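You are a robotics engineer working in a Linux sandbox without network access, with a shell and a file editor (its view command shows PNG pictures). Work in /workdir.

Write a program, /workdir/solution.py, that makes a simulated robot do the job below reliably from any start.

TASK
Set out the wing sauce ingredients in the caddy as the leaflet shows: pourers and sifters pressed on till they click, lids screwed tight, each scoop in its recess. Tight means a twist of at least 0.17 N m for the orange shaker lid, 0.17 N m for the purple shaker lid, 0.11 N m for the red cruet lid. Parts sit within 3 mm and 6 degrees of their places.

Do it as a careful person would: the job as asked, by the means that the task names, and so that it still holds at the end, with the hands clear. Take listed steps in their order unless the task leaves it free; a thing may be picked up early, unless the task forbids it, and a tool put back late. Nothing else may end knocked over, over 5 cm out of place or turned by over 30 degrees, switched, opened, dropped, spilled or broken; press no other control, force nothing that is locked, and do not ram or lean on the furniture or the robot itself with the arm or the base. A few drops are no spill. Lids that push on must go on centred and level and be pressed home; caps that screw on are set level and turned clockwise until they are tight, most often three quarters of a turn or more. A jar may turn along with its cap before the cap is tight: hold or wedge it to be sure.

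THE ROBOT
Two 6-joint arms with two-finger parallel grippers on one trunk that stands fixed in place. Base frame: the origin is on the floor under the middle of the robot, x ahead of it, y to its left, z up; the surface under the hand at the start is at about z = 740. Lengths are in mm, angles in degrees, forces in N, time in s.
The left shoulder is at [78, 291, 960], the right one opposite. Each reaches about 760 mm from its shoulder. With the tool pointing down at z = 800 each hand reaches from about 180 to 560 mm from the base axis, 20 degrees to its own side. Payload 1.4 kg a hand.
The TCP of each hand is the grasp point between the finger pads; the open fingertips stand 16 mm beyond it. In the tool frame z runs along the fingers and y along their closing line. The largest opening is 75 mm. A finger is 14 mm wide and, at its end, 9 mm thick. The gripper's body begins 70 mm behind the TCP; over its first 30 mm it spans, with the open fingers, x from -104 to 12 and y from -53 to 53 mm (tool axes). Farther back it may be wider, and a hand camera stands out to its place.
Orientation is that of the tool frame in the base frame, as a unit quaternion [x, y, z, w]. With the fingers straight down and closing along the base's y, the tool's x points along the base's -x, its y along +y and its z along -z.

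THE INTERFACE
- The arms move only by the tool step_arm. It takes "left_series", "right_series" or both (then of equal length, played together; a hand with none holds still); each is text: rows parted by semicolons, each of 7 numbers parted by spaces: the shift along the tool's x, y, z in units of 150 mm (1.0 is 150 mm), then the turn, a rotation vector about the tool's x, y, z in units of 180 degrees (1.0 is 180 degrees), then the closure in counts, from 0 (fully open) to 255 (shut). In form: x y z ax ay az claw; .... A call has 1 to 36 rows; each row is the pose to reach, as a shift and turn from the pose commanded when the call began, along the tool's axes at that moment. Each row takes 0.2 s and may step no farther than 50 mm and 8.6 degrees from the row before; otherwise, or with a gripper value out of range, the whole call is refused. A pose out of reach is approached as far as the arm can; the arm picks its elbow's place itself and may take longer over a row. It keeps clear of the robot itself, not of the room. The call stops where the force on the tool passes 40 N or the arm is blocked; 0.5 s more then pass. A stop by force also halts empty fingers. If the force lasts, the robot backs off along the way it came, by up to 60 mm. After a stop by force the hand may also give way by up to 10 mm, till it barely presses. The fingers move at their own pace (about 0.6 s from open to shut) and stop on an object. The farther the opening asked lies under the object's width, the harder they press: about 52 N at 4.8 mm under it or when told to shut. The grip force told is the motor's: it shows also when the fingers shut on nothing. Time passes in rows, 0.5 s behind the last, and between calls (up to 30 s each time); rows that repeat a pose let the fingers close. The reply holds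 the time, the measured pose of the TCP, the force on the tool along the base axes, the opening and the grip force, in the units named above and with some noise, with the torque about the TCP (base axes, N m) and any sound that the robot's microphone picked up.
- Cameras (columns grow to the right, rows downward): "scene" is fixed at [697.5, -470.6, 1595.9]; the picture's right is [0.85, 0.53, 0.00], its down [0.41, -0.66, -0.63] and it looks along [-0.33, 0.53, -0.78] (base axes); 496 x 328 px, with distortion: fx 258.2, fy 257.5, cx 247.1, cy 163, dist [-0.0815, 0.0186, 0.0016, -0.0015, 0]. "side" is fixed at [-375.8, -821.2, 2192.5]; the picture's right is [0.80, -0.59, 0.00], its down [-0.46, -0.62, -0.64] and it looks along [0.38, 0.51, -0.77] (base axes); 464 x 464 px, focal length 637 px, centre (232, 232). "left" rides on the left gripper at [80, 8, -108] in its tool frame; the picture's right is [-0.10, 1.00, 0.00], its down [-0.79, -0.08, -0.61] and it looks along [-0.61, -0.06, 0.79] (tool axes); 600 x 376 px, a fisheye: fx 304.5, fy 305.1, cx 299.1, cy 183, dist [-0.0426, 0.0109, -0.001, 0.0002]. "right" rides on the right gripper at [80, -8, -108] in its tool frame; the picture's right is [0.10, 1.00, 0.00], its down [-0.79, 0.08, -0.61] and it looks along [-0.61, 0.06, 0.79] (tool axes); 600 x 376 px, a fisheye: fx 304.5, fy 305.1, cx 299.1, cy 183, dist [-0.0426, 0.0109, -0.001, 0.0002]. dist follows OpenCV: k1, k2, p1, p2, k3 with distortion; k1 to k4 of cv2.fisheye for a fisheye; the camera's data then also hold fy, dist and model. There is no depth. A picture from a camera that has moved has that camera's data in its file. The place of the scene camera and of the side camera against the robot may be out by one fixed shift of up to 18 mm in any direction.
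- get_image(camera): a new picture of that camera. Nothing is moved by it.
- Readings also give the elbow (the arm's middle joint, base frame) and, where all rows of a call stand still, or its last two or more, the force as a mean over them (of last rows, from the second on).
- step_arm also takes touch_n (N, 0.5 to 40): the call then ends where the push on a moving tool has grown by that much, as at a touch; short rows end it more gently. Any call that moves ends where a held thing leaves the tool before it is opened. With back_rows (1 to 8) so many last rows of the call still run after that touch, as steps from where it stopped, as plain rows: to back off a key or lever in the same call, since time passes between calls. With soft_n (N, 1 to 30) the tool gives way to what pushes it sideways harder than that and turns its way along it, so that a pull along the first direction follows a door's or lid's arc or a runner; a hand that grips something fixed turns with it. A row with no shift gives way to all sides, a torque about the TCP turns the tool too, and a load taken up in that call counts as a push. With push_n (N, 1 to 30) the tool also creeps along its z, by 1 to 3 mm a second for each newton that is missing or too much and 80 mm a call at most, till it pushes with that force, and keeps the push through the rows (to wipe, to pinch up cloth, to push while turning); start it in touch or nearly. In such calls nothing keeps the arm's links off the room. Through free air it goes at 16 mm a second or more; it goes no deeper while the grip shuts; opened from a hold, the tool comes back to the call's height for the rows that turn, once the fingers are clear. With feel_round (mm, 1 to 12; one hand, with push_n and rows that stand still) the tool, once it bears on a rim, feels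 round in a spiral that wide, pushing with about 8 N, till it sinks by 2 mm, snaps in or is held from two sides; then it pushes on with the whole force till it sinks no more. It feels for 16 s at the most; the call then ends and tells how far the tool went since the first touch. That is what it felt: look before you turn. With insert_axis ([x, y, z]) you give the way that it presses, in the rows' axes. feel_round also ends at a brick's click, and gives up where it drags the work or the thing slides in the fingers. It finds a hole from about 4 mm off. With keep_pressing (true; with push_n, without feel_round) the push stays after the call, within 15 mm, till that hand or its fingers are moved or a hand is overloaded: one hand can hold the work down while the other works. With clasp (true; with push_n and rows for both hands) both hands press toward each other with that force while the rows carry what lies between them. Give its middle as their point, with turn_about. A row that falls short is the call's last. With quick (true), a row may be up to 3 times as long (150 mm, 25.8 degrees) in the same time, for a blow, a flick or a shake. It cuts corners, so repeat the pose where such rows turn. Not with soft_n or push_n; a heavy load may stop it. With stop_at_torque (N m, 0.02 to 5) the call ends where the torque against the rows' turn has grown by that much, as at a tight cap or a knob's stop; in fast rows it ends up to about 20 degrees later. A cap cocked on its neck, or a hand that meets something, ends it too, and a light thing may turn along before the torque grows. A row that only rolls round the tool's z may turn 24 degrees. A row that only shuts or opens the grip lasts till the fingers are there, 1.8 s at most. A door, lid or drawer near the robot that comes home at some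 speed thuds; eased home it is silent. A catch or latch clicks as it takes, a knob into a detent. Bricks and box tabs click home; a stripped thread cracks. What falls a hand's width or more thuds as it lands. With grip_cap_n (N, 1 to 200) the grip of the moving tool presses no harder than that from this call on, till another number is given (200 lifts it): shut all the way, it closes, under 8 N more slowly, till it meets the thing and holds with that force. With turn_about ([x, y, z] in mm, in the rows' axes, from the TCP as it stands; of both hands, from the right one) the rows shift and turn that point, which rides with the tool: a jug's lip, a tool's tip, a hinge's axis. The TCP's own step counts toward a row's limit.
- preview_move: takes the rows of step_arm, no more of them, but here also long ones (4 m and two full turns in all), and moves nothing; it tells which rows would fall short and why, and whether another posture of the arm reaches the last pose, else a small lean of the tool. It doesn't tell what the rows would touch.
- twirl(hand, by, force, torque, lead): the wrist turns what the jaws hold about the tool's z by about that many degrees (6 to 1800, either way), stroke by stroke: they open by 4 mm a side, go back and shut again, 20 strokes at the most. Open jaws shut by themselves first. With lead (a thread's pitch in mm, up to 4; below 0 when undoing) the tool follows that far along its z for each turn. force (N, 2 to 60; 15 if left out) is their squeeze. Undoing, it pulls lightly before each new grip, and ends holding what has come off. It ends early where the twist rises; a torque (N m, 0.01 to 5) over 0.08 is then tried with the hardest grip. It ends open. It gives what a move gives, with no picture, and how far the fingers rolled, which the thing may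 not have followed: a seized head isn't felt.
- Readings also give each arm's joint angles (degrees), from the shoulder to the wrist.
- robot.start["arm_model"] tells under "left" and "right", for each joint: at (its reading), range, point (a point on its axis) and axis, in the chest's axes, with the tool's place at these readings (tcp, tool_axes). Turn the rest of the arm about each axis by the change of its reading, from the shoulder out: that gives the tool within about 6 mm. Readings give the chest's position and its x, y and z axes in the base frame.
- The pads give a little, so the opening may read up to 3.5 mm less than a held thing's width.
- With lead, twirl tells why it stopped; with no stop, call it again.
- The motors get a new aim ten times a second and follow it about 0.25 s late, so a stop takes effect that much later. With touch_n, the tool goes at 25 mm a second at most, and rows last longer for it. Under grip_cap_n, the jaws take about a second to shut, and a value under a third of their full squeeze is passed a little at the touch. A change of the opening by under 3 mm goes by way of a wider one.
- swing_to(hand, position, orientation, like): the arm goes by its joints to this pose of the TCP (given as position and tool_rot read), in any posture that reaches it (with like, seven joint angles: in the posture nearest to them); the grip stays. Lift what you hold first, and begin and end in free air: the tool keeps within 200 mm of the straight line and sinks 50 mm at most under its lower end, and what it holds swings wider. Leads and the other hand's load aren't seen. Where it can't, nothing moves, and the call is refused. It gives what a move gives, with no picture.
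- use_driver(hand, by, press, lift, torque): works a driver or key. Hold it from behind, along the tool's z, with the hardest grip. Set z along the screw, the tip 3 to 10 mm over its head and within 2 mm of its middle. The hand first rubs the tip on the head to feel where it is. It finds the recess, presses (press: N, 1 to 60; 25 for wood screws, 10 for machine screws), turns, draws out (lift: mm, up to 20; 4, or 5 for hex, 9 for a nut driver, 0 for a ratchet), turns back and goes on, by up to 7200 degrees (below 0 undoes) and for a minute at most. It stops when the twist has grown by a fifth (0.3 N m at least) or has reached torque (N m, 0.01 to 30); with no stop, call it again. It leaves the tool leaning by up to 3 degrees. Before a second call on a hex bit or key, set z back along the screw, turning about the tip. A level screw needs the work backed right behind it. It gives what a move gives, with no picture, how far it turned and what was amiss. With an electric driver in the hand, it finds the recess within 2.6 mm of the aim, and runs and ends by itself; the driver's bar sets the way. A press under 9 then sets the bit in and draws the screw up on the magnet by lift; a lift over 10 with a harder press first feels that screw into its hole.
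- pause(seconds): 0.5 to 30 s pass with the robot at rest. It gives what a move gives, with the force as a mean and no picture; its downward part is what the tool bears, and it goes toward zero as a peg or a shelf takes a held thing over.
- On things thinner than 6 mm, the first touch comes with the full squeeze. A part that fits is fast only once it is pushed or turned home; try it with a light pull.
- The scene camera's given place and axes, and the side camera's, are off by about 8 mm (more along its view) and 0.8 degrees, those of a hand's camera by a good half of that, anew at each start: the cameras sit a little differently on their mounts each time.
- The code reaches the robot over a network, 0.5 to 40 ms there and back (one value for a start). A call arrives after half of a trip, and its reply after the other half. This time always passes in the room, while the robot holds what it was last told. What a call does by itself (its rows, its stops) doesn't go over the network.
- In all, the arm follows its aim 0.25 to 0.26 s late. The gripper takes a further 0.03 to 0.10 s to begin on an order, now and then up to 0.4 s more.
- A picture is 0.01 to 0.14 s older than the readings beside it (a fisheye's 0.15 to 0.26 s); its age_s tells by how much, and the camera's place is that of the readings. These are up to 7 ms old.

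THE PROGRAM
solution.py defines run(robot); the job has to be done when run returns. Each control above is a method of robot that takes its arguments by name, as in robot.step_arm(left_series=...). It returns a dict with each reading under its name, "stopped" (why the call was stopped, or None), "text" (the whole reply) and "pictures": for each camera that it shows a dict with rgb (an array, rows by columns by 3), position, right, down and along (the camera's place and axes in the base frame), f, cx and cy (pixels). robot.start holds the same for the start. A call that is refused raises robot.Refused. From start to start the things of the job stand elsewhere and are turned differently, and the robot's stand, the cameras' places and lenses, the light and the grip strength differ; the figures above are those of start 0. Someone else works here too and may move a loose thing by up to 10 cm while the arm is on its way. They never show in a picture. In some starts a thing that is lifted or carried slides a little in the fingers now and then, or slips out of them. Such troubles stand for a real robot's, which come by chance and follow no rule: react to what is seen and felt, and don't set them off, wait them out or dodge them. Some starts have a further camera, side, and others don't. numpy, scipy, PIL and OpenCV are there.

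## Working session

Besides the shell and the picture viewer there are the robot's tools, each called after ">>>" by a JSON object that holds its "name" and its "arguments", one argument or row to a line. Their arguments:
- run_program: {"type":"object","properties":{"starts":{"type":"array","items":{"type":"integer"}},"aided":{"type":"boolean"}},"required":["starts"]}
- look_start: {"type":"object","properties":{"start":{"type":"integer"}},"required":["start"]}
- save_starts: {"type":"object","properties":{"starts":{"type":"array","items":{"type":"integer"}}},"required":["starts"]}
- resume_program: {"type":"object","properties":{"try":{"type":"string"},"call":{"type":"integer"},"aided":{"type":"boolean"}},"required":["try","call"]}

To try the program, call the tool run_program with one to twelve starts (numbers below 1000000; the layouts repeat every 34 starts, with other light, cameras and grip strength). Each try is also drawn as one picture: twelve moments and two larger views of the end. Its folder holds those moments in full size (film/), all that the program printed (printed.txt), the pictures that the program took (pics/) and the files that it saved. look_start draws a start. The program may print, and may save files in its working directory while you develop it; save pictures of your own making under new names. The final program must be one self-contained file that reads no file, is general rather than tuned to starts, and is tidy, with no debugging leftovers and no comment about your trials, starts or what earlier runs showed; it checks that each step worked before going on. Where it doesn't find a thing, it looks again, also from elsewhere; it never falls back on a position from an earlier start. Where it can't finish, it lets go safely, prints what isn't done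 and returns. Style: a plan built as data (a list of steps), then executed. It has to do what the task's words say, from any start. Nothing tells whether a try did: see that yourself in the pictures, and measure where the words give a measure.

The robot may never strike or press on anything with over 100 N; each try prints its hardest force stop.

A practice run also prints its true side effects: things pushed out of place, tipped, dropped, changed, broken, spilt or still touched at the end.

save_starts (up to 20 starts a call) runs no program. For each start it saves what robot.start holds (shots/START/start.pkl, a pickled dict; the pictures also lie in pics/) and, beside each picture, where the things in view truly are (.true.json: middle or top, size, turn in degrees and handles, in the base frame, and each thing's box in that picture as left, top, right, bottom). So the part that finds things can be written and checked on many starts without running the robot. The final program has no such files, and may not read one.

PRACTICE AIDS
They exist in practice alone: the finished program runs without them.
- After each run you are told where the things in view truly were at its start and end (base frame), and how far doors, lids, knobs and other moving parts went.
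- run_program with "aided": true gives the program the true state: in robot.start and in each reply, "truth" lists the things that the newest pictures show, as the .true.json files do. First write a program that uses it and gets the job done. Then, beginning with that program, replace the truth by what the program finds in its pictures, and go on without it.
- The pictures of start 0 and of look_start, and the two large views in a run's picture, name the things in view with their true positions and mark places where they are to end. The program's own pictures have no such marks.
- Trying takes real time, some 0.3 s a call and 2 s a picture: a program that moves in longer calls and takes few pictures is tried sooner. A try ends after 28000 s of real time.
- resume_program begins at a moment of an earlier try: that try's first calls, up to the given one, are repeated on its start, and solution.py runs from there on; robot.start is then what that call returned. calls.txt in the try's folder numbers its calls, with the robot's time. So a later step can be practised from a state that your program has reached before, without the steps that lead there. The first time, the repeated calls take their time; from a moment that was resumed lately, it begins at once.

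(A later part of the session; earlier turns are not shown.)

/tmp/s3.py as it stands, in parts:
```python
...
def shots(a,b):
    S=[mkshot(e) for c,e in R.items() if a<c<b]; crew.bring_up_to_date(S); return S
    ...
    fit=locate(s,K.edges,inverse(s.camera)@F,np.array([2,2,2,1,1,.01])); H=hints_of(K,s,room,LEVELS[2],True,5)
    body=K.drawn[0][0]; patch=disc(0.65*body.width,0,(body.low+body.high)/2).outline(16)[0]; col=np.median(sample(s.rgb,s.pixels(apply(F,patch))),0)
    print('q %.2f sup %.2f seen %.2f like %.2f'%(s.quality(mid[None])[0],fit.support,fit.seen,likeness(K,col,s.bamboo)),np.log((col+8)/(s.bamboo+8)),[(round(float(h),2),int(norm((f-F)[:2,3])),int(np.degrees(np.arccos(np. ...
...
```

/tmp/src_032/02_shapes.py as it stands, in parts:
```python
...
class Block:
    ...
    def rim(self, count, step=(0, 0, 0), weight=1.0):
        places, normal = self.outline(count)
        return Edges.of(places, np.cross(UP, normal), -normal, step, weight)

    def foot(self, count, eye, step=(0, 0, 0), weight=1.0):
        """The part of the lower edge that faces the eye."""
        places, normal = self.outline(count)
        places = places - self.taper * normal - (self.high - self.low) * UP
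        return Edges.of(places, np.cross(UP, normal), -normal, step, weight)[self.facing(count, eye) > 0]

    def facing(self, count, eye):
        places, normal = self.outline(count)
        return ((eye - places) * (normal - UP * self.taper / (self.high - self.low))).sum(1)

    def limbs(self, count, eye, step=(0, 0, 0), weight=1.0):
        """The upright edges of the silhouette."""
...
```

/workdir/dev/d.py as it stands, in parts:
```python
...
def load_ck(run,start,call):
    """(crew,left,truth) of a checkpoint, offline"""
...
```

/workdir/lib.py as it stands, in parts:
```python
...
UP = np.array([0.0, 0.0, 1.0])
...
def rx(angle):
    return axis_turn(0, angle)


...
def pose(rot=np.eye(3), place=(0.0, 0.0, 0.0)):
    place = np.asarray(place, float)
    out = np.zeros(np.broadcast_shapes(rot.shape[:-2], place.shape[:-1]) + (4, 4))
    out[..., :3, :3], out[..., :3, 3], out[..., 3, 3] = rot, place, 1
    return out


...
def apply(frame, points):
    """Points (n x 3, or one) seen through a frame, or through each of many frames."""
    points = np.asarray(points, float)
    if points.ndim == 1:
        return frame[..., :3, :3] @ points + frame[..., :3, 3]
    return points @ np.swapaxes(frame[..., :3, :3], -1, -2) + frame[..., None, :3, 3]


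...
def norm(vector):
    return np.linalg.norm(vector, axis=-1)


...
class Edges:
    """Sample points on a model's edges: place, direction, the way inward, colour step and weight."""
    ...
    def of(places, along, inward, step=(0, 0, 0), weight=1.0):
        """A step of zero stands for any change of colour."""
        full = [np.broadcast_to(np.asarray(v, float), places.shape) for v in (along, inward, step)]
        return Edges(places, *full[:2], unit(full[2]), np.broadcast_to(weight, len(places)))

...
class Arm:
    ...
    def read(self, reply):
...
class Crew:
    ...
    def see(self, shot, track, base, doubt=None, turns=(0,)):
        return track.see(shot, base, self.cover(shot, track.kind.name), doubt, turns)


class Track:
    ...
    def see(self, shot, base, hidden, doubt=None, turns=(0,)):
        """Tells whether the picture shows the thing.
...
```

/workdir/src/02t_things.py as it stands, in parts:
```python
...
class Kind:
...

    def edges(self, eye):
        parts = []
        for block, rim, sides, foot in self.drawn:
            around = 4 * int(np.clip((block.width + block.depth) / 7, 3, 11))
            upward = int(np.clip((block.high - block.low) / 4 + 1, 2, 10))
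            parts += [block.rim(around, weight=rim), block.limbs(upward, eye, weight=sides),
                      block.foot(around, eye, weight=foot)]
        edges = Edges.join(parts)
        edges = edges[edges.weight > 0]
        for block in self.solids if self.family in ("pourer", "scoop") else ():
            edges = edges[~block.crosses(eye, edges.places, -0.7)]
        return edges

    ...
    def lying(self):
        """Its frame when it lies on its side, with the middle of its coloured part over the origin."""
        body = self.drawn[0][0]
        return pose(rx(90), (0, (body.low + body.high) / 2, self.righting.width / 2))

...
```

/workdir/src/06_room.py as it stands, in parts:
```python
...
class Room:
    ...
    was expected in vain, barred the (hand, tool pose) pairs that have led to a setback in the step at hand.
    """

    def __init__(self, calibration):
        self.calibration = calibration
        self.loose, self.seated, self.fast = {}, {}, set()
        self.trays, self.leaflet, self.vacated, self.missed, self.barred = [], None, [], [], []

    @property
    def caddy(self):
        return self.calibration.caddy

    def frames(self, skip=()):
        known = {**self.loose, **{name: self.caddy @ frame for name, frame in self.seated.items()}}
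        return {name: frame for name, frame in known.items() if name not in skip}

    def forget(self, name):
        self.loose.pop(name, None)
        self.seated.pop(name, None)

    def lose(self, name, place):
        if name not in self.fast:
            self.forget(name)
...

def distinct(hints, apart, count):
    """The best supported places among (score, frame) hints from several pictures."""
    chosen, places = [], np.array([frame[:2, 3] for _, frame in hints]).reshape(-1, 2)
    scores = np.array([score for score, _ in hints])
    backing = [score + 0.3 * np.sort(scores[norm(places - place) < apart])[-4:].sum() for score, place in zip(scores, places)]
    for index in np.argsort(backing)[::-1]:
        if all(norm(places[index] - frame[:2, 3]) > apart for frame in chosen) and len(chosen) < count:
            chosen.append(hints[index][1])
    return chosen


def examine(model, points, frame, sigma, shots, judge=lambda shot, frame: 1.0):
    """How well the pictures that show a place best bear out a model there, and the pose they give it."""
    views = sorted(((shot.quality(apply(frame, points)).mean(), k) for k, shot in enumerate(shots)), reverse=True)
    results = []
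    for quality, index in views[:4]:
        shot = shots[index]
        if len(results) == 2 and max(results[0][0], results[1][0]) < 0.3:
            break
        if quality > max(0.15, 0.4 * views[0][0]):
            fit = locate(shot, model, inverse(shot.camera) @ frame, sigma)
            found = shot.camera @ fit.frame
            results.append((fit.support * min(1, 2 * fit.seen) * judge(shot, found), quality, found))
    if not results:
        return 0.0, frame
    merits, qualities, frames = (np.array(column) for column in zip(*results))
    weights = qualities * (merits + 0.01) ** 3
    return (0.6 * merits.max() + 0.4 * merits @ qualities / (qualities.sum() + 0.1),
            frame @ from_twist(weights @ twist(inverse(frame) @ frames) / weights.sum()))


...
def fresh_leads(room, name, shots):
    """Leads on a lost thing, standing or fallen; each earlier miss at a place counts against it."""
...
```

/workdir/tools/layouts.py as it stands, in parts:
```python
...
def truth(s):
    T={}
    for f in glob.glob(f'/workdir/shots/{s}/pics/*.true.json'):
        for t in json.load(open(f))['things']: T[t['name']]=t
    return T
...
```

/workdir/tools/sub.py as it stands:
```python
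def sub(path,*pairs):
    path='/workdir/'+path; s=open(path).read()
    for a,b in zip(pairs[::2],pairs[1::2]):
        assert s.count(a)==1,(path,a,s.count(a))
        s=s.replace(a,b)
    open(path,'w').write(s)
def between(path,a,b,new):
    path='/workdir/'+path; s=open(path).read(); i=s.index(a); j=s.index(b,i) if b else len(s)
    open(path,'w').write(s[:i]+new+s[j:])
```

View /workdir/view/a.png

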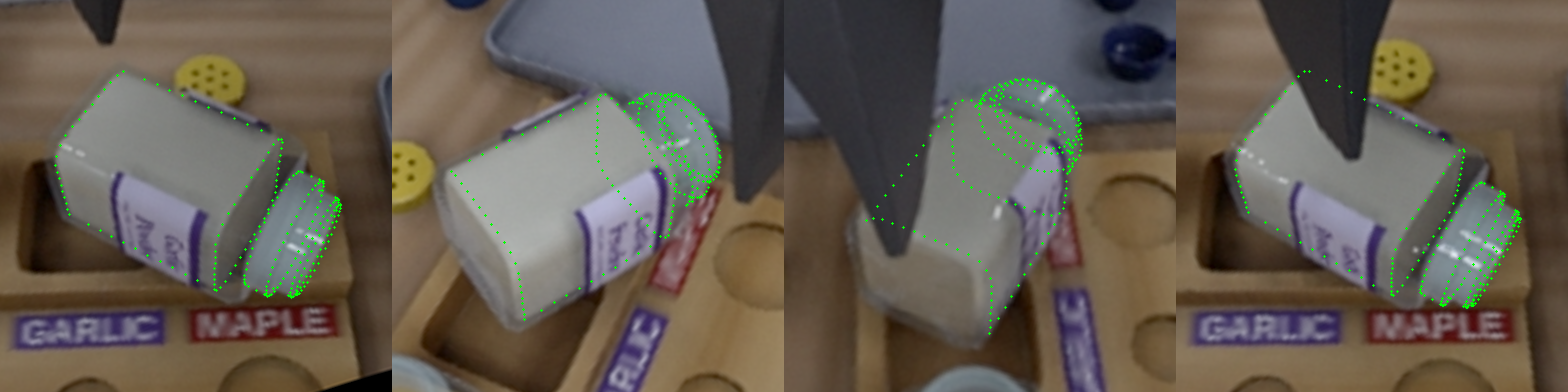

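```bash
cd /workdir && PYTHONPATH=$PYTHONPATH:/workdir/tools python3 - <<'E'
from sub import sub,between
sub('src/02_shapes.py','''        """The part of the lower edge that faces the eye."""
''','''        """The part of the lower edge that the eye can see."""
''','''        return Edges.of(places, np.cross(UP, normal), -normal, step, weight)[self.facing(count, eye) > 0]
''','''        shown = (self.facing(count, eye) > 0) | (eye[2] < self.low)
        return Edges.of(places, np.cross(UP, normal), -normal, step, weight)[shown]
''')
sub('src/02t_things.py','''            parts += [block.rim(around, weight=rim), block.limbs(upward, eye, weight=sides),
''','''            shown = (block.facing(around, eye) > 0) | (eye[2] > block.high)
            parts += [block.rim(around, weight=rim)[shown], block.limbs(upward, eye, weight=sides),
''','''        for block in self.solids if self.family in ("pourer", "scoop") else ():
''','''        for block in self.solids if self.family in ("pourer", "scoop") else [self.body] * int(eye[2] < self.body.high):
''','''    def edges(self, eye):
''','''    @property
    def body(self):
        """The block of its colour."""
        return self.drawn[0][0]

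    def edges(self, eye):
''','''        body = self.drawn[0][0]
        return pose(rx(90), (0, (body.low + body.high) / 2, self.righting.width / 2))''','''        return pose(rx(90), (0, (self.body.low + self.body.high) / 2, self.righting.width / 2))''')
import re
for f in ('06_room','09_handling'):
    p=f'/workdir/src/{f}.py'; s=open(p).read(); open(p,'w').write(s.replace('.drawn[0][0]','.body'))
between('src/06_room.py','def distinct(','def examine(','''def distinct(hints, apart, count):
    """The best supported among (score, frame) hints from several pictures; what lies is told apart by direction too."""
    chosen, scores = [], np.array([score for score, _ in hints])
    places = np.reshape([np.r_[frame[:2, 3], 30 * frame[:2, 2]] for _, frame in hints], (-1, 4))
    backing = [np.sort(scores[norm(places - place) < apart])[-4:].sum() for place in places]
    for index in np.argsort(-scores - 0.3 * np.array(backing)):
        if (norm(places[chosen] - places[index]) > apart).all() and len(chosen) < count:
            chosen.append(index)
    return [hints[index][1] for index in chosen]


''')
E
cat >> /tmp/s3.py <<'E'
room.missed=[]
for a,b in ((192,204),(204,215),(215,232),(488,500),(500,510)):
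    if a==488: crew,left,truth=load_ck(38,64,488); room=crew.room; room.missed=[]; room.forget('garlic shaker'); print(truth['garlic shaker']['centre'])
    S=shots(a,b); t=time.time(); print(len(S),[(round(float(m),2),apply(F,[0,0,47]).round(),round(float(np.degrees(np.arctan2(F[1,2],F[0,2]))))) for m,F in fresh_leads(room,'garlic shaker',S)],round(time.time()-t))
E
./py < /tmp/s3.py
```

```text
[(0.58, 320), (0.58, 310), (0.57, 330), (0.54, 340), (0.44, 300), (0.42, 130), (0.42, 290), (0.38, 140), (0.38, 150), (0.36, 170), (0.36, 350), (0.35, 120), (0.34, 160), (0.31, 110)]
q 0.94 sup 0.57 seen 1.00 like 0.94 [-0.05  0.2   0.61] [(0.39, 4, 4), (0.22, 80, 54), (0.21, 198, 164)]
q 0.85 sup 0.55 seen 1.00 like 0.99 [0.24 0.49 0.9 ] [(0.3, 20, 45), (0.28, 40, 94), (0.19, 101, 115)]
q 0.67 sup 0.61 seen 0.91 like 0.92 [-0.07  0.17  0.56] [(0.31, 14, 144), (0.24, 78, 174), (0.16, 29, 144)]
q 0.00 sup 0.57 seen 0.97 like 0.95 [-0.04  0.21  0.61] [(0.26, 81, 154), (0.22, 22, 25), (0.2, 108, 135)]
q 0.75 sup 0.59 seen 0.54 like 1.00 [0.12 0.37 0.79] [(0.3, 20, 45), (0.26, 147, 144), (0.26, 33, 94)]
q 0.43 sup 0.56 seen 0.89 like 0.87 [-0.16  0.08  0.49] [(0.17, 189, 105), (0.16, 217, 54), (0.15, 162, 125)]
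q 0.00 sup 0.00 seen 0.00 like 0.08 [-2.67 -2.44 -2.01] []
3 [(0.58, array([411.,  -5., 800.]), -125)] 12
4 [] 19
5 [] 19
[425.0, 63.0, 799.0]
3 [(0.56, array([423.,  54., 799.]), -167)] 14
3 [(0.45, array([405., 183., 821.]), 0)] 18
```

```bash
cd /workdir && ls && wc -l src/*
```

```text
build.py
dev
f.sh
kin.py
lib.py
mk.sh
pics
py
runs
shots
solution.py
src
start0
tmp
tools
view
   203 src/00_geometry.py
   259 src/01_vision.py
   142 src/02_shapes.py
   168 src/02t_things.py
   155 src/03_calibration.py
   198 src/04_arm.py
   144 src/05_planning.py
   307 src/06_room.py
   294 src/07_crew.py
   168 src/08_holds.py
   367 src/09_handling.py
   165 src/10_plan.py
  2570 total
```

```bash
cd /workdir && cat src/09_handling*
```

```text
# ---------------------------------------------------------------------------- handling

TAPS = {"bottle": 42, "pourer": 32, "sifter": 32, "lid": 32, "scoop": 14}
GOLDEN_ANGLE = 137.5


def review(crew, name):
    """Finds a thing again from close by, and what stands round it; gives its track."""
    room, shot, before = crew.room, crew.look(), crew.room.frames()[name]
    lean = 2.5 if room.may_lean(KINDS[name], before) else 0.3
    track = Track(name, before, (3.5, 2.5, lean, 3))
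    doubt, hidden = (8, 4, 4 if name in room.seated else lean, 8), crew.cover(shot, name)
    if not track.see(shot, pose(), hidden, doubt) and track.shown > GLIMPSE:
        room.lose(name, before[:3, 3])
        raise Setback("it is not where it was")
    if track.fallen:
        body = track.kind.body
        turned = Track(name, track.frame @ pose(ry(180), (0, 0, body.low + body.high)), (3.5, 2.5, 2.5, 3))
        if turned.see(shot, pose(), hidden, doubt) and turned.support > track.support + 0.05:
            room.put(name, turned.frame)
            raise Setback("it lies the other way round")
    elif track.kind.family == "scoop" and (other := scoop_at(room, name, track.frame, shot, hidden)) != name:
        room.lose(name, before[:3, 3])
        room.put(other, track.frame)
        raise Setback("another scoop lies there")
    offset = shift(*(track.frame - before)[:3, 3] * [0.5, 0.5, 1])
    for other, frame in list(room.loose.items()):
        if other != name and norm((frame - before)[:3, 3]) < 170:
            neighbour = Track(other, frame, (3.5, 1, 0.3, 2))
            if crew.see(shot, neighbour, offset) and neighbour.shown > 0.5:
                room.put(other, offset @ neighbour.frame)
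    for index, tray in enumerate(room.trays):
        if TRAY_RIM.distance(apply(inverse(tray), before[:3, 3])) < 120:
            sigma = np.array([3.5, 3.5, 1, 0.2, 0.2, 0.7])
            fit = locate(shot, tray_edges, inverse(shot.camera) @ offset @ tray, sigma, room.cover(shot))
            if fit.support > 0.7 and fit.seen > 0.1:
                room.trays[index] = on_table(shot.camera @ fit.frame)
    if name in room.loose:
        room.put(name, track.frame)
    return track


def scoop_at(room, name, frame, shot, hidden):
    """The scoop at this frame: the one named, unless the bowl of another loose one fits clearly better."""
    fits = {other: locate(shot, KINDS[other].bowl_outline, inverse(shot.camera) @ frame,
                          np.array([2.5, 2.5, 1.5, 0.01, 0.01, 0.01]), hidden)
            for other in [name, *room.loose] if KINDS[other].family == "scoop"}
    if min(fit.seen for fit in fits.values()) < 0.5:
        return name
    return max(fits, key=lambda other: fits[other].support + 0.2 * (other == name))


def close_on(crew, track, tool_at, rise, width):
    """Lowers the open hand from over a thing, looks once more and grips it; tool_at gives the pose for its frame."""
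    arm = crew.arm
    arm.settle(lifted(tool_at(track.frame), min(rise, 60) - 14), 1.6, tries=3)
    arm.slide(raised(tool_at(track.frame), 5), 60)
    if not crew.see(arm.look(), track, pose(), (3, 2, 1, 3)) and track.shown > 0.3:
        crew.room.lose(track.kind.name, track.frame[:3, 3])
        raise Setback("it is no longer under the hand")
    tool = tool_at(track.frame)
    arm.settle(raised(tool, 4), 1.2, tries=3)
    for deeper in (0, 0.5, 2, 3.5):
        if arm.tool[2, 3] > tool[2, 3] + max(deeper, 1.2):
            arm.bear(raised(tool, -deeper), 0)
    if arm.tool[2, 3] > tool[2, 3] + 3.5:
        raise Setback("a finger stands on something")
    if not arm.grasp(width):
        crew.room.lose(track.kind.name, track.frame[:3, 3])
        raise Setback("the grip missed")


def take(crew, name, hand, leaving):
    """Lifts a thing by a hold that suits the place it goes to, where its holds cost this much."""
    room, holds, arm, chosen = crew.room, holds_on(crew.room, name), crew.use(hand), None
    for _ in range(3):
        frame = room.frames()[name]
        costs = holds.leg(taking_costs(room, name, [hand])[0], leaving)
        if not np.isfinite(costs.min()):
            raise Setback("no hold is free")
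        if chosen is not None and costs[chosen] < costs.min() + 0.5:
            break
        chosen = costs.argmin()
        hold = holds[chosen]
        arm.aim_fingers(hold.opening)
        crew.go(lifted(frame @ hold.tool, min(hold.rise, 60)))
        track = review(crew, name)

    def tool_at(seen):
        level = room.stand(track.kind, seen)
        return shift(*apply(seen, hold.point) - apply(level, hold.point) - hold.dip * UP) @ level @ hold.tool
    close_on(crew, track, tool_at, hold.rise, hold.width)
    held = Held(track, arm, hold, name in room.loose)
    may_turn = track.kind.period == 90 and not track.fallen
    crew.see(arm.look(), held, arm.tool, (2, 2, 2, 8 if may_turn else 4), (0, -14, 14, -28, 28) if may_turn else (0,))
    crew.held, arm.weight = held, held.kind.weight
    if held.was_loose:
        room.vacated.append(held.origin[:3, 3])
    room.forget(name)
    arm.slide(lifted(arm.tool, 35), 70)
    crew.check_hold()


class Placing:
    """Sets the held thing on a seat (caddy's frame), into which it sinks by entry from the rim."""

    def __init__(self, crew, seat, entry=0.0, host="", yaws=None):
        self.crew, self.arm, self.held, self.room = crew, crew.arm, crew.held, crew.room
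        self.entry, self.host = entry, host
        seats = seat @ pose(rz(yaws or np.arange(0, 360, self.held.kind.period or 5)))
        tools, stack = self.room.caddy @ seats @ inverse(self.held.frame), self.room.stack(self.room.caddy @ seat)
        costs = strain(self.room, self.arm.hand, tools, self.held.opening, stack, slack=3.0)
        self.seat, self.possible = seats[costs.argmin()], np.isfinite(costs.min())

    def tool(self, height):
        return lifted(self.room.caddy @ self.seat, height) @ inverse(self.held.frame)

    @property
    def height(self):
        """How high the held thing is over its seat."""
        return (self.arm.tool @ self.held.frame - self.room.caddy @ self.seat)[2, 3]

    def look(self, host):
        self.crew.check_hold()
        shot = self.crew.look()
        self.crew.see(shot, self.held, self.arm.tool, self.held.sliding())
        if host and self.crew.see(shot, host, self.room.caddy):
            self.seat = shift(*(host.frame[:2, 3] - self.seat[:2, 3]), 0) @ self.seat

    def approach(self):
        if not self.possible:
            raise Setback("the hold does not suit the place")
        host = self.host and Track(self.host, self.room.seated[self.host], (0.8, 0.1, 0.1, 1))
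        self.crew.go(self.tool(self.entry + 35))
        self.look(host)
        self.arm.slide(self.tool(self.entry + 10), 60)
        self.look(host)

    def descend(self):
        """Goes down till the thing bears on something; gives its height over the seat."""
        aim = self.height
        for count in range(80):
            if count > 1 and (self.height - aim > 3.6 or aim < -14):
                break
            aim = max(aim - 5, self.height - 6)
            self.arm.bear(self.tool(aim), 0)
            self.crew.check_hold()
        return self.height

    def tap(self, rim):
        """Lifts the thing off the rim and lowers it again where it is now meant to go."""
        tools = [raised(self.arm.tool, rim + 4 - self.height), self.tool(rim + 4), self.tool(rim - 5)]
        self.arm.drive(self.arm.joints_at(np.array(tools)), 14, rest=2)

    def sink(self):
        """Down to the seat. Where the thing stops on the rim, it is rubbed round, and tapped down along a spiral."""
        arm, held, seen = self.arm, self.held, self.held.frame
        swing, arm.heard = 7 * (held.kind.period == 90), ""
        arm.settle(self.tool(self.entry + 4), 0.7, held.frame[:3, 3], 4)
        rim = np.clip(self.descend(), self.entry - 2, self.entry + 2)
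        for count in range(TAPS[held.kind.family]):
            if self.height < min(0.6 * self.entry, 6) or "snap" in arm.heard:
                return
            foot = apply(arm.tool, held.frame[:3, 3])
            if self.height < rim - 3 and count % 10 < 4:
                arm.stir(self.tool(self.height - 4), foot, 2.5, swing / 2, 2.5)
            elif self.height < self.entry - 4 and held.kind.family == "lid":
                return  # Its thread may have taken, and lifting it would lift the bottle.
            elif count % 10 == 0:
                arm.stir(self.tool(self.height - 2), foot, 4.5, swing, 1.0)
            else:
                aside = rz(GOLDEN_ANGLE * count) @ [0.9 * np.sqrt(count), 0, 0]
                held.frame = seen @ inverse(pose(rz(swing * np.sin(1.7 * count) ** 5), aside))
                self.tap(rim)
            self.crew.check_hold()
            if self.height < rim - 1.5 or arm.push < 1:
                self.descend()
        held.frame = seen
        raise Setback("it does not go in")

    def press(self):
        """Pushes harder and harder till the thing clicks; tells whether it did."""
        height, strength = self.height, self.arm.strength()
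        for push in np.minimum([4, 7, 9, 11, 13, 15, 17, 20], strength):
            if "snap" in self.arm.heard or not self.arm.bear(self.tool(min(height, 1) - 1), push):
                break
        self.arm.bear(self.tool(min(height, 0)), 0)
        return "snap" in self.arm.heard

    def let_go(self):
        """Opens the hand; gives where the thing is in the caddy's frame."""
        arm, held = self.arm, self.held
        arm.weight = 0.0
        with suppress(Setback):
            arm.bear(self.tool(self.height - 0.5), 0)
        frame = inverse(self.room.caddy) @ arm.tool @ held.frame
        arm.grip(held.opening)
        self.crew.held = None
        return frame

    def withdraw(self):
        self.arm.slide(lifted(self.arm.tool, self.held.rise), 70)


def set_down(crew, spot):
    """Sets the held thing down on a flat spot."""
    placing = Placing(crew, inverse(crew.room.caddy) @ spot)
    placing.approach()
    if placing.descend() > 9:
        raise Setback("something is in the way")
    crew.room.put(placing.held.kind.name, crew.room.caddy @ placing.let_go())
    placing.withdraw()


def put_away(crew):
    """Sets down whatever is held: where it came from or on any free spot; failing that, where it is."""
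    held = crew.held
    if held is None:
        return
    spots = free_spots(crew.room, held.kind.name, crew.rng)
    spots.sort(key=lambda spot: norm((spot - crew.arm.tool)[:2, 3]))
    spots.insert(0 if held.was_loose and not held.fallen else len(spots), held.origin)
    for spot in [spot for spot in spots if Placing(crew, inverse(crew.room.caddy) @ spot).possible][:6]:
        try:
            return set_down(crew, spot)
        except MISHAPS:
            recover(crew)
        if crew.held is None:
            return
    here = crew.arm.tool @ held.frame
    placing = Placing(crew, inverse(crew.room.caddy) @ raised(here, TABLE_Z - here[2, 3]), yaws=[0])
    with suppress(Setback):
        placing.descend()
    crew.room.lose(held.kind.name, apply(crew.room.caddy, placing.let_go()[:3, 3]))
    crew.back_off()


def move_on(crew, name, leaving, later=None):
    """Takes a thing up, or one leg nearer to where its holds cost this much; tells whether it is still held."""
    cost, hand, spot = choose_way(crew.room, name, leaving, crew.rng, later)
    if not np.isfinite(cost):
        raise Impasse("no hand can bring it there")
    costs = leaving if spot is None else hold_costs(crew.room, name, spot)
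    take(crew, name, hand, costs[list(SIDE).index(hand)])
    if spot is not None:
        set_down(crew, spot)
    return spot is None


def bring(crew, step):
    """Fetches the step's thing and lowers it to its seat; gives the placing, with the thing still held."""
    room, seat = crew.room, step.seat(crew.room.seated)
    if step.name in room.loose and not np.isfinite(taking_costs(room, step.name).min()):
        room.lose(step.name, room.loose[step.name][:3, 3])
    if step.name not in room.frames():
        crew.search(step.name, seat)
    for _ in range(5):
        if move_on(crew, step.name, hold_costs(room, step.name, room.caddy @ seat, step.exacting)):
            placing = Placing(crew, seat, step.entry, step.host)
            placing.approach()
            placing.sink()
            return placing
    raise Setback("it does not get to its seat")


def check_seat(crew, shot, name, seat):
    """How far a thing's feet are off its seat, and where it is; infinite if it is gone, NaN if it does not show."""
    track = Track(name, seat, (1, 0.5, 0.3, 2))
    if not crew.see(shot, track, crew.room.caddy, (3, 4, 3, 3)):
        return np.inf if track.shown > 0.6 and track.support < 0.4 else np.nan, seat
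    feet = np.array([[block.x, block.y, 0] for block in track.kind.solids if block.low == 0])
    return norm(apply(track.frame, feet) - apply(seat, feet)).max(), track.frame


def leave(crew, step, placing, tolerance=3.5):
    """Lets go of a thing on its seat and looks at it; tells whether it sits right."""
    room, frame, seat = crew.room, placing.let_go(), placing.seat
    room.seated[step.name] = seat
    placing.withdraw()
    expected = pose(rz(yaw_of(frame)), seat[:3, 3]) if KINDS[step.name].period == 90 else seat
    miss, frame = check_seat(crew, crew.look(), step.name, expected)
    if miss == np.inf:
        room.lose(step.name, apply(room.caddy, seat[:3, 3]))
        raise Setback("it is not on its seat")
    if miss > tolerance and step.name not in room.fast:
        room.seated[step.name] = raised(frame, max(seat[2, 3] - frame[2, 3], 0))
        return False
    room.seated[step.name] = pose(rz(yaw_of(frame)), [*(frame if miss < 3.5 else seat)[:2, 3], seat[2, 3]])
    return True


def set_in(crew, step):
    """A bottle into its well, or a scoop into its recess."""
    if not leave(crew, step, bring(crew, step), 8 if KINDS[step.name].family == "bottle" else 3.5):
        raise Setback("it does not sit right")


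def press_on(crew, step):
    """A pourer or a sifter onto its bottle, till it clicks."""
    if step.name not in crew.room.fast:
        placing = bring(crew, step)
        if placing.press():
            crew.room.fast.add(step.name)
        leave(crew, step, placing)
    if step.name not in crew.room.fast:
        raise Setback("it does not click")


def screw_on(crew, step):
    """A lid onto its bottle, and tight."""
    if step.name not in crew.room.seated:
        leave(crew, step, bring(crew, step))
    tighten(crew, step)


def tighten(crew, step):
    """Turns a lid stroke by stroke about its upright till the twist is well over the one asked for."""
    room, grip = crew.room, KINDS[step.name].grips[0]
    opening, hand, tilt, first, last = choose_strokes(room, step.name)
    arm, rise = crew.use(hand), KINDS[step.name].top - grip.point[2] + 25
    arm.aim_fingers(opening)
    crew.go(raised(grip_pose(apply(room.frames()[step.name], grip.point), first, tilt), rise))
    track = review(crew, step.name)
    close_on(crew, track, lambda frame: grip_pose(apply(frame, grip.point), first, tilt), rise, grip.width)
    axis, turned = apply(track.frame, grip.point), 0.0
    room.fast.add(step.name)

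    def tool(heading):
        return grip_pose(axis - UP * min(turned / 120, 4), heading, tilt)
    while True:
        heading, twists = first, [0.0]
        while heading > last and np.mean(twists[-2:]) < 2.2 * step.twist and twists[-1] < 3 * step.twist:
            stride = min(12 if max(twists[-2:]) < 0.085 else 3, heading - last)
            heading, turned = heading - stride, turned + stride
            if not arm.bear(tool(heading), 2, 60):
                raise Setback(arm.stop)
            twists.append(arm.moment[2])
        heading = heading_of(arm.tool)
        arm.bear(tool(heading), 0)
        if twists[-1] > 2.2 * step.twist:
            break
        if turned > 1100:
            room.fast.discard(step.name)
            room.lose(step.name, axis)
            raise Setback("it does not get tight")
        arm.grip(opening)
        arm.move(tool(np.linspace(heading, heading + wrap(first - heading), 25)[1:]), 150)
        arm.settle(tool(first), 1.3, tries=3)
        if not arm.grasp(grip.width):
            raise Setback("the grip missed")
    arm.bear(tool(heading_of(arm.tool) + 4.5), 0)
    arm.grip(opening)
    arm.slide(raised(arm.tool, rise), 70)


def recover(crew):
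    """After a setback: sees whether the hand still holds its thing, and takes it clear."""
    arm = crew.arm
    try:
        crew.check_hold()
    except Setback:
        crew.room.lose(crew.held.kind.name, apply(arm.tool, crew.held.frame[:3, 3]))
        crew.held, crew.goal, arm.weight = None, None, 0.0
    if crew.held is None and arm.closure == 255:
        arm.grip(arm.opening + 11)
    if arm.moved:
        crew.back_off()
```

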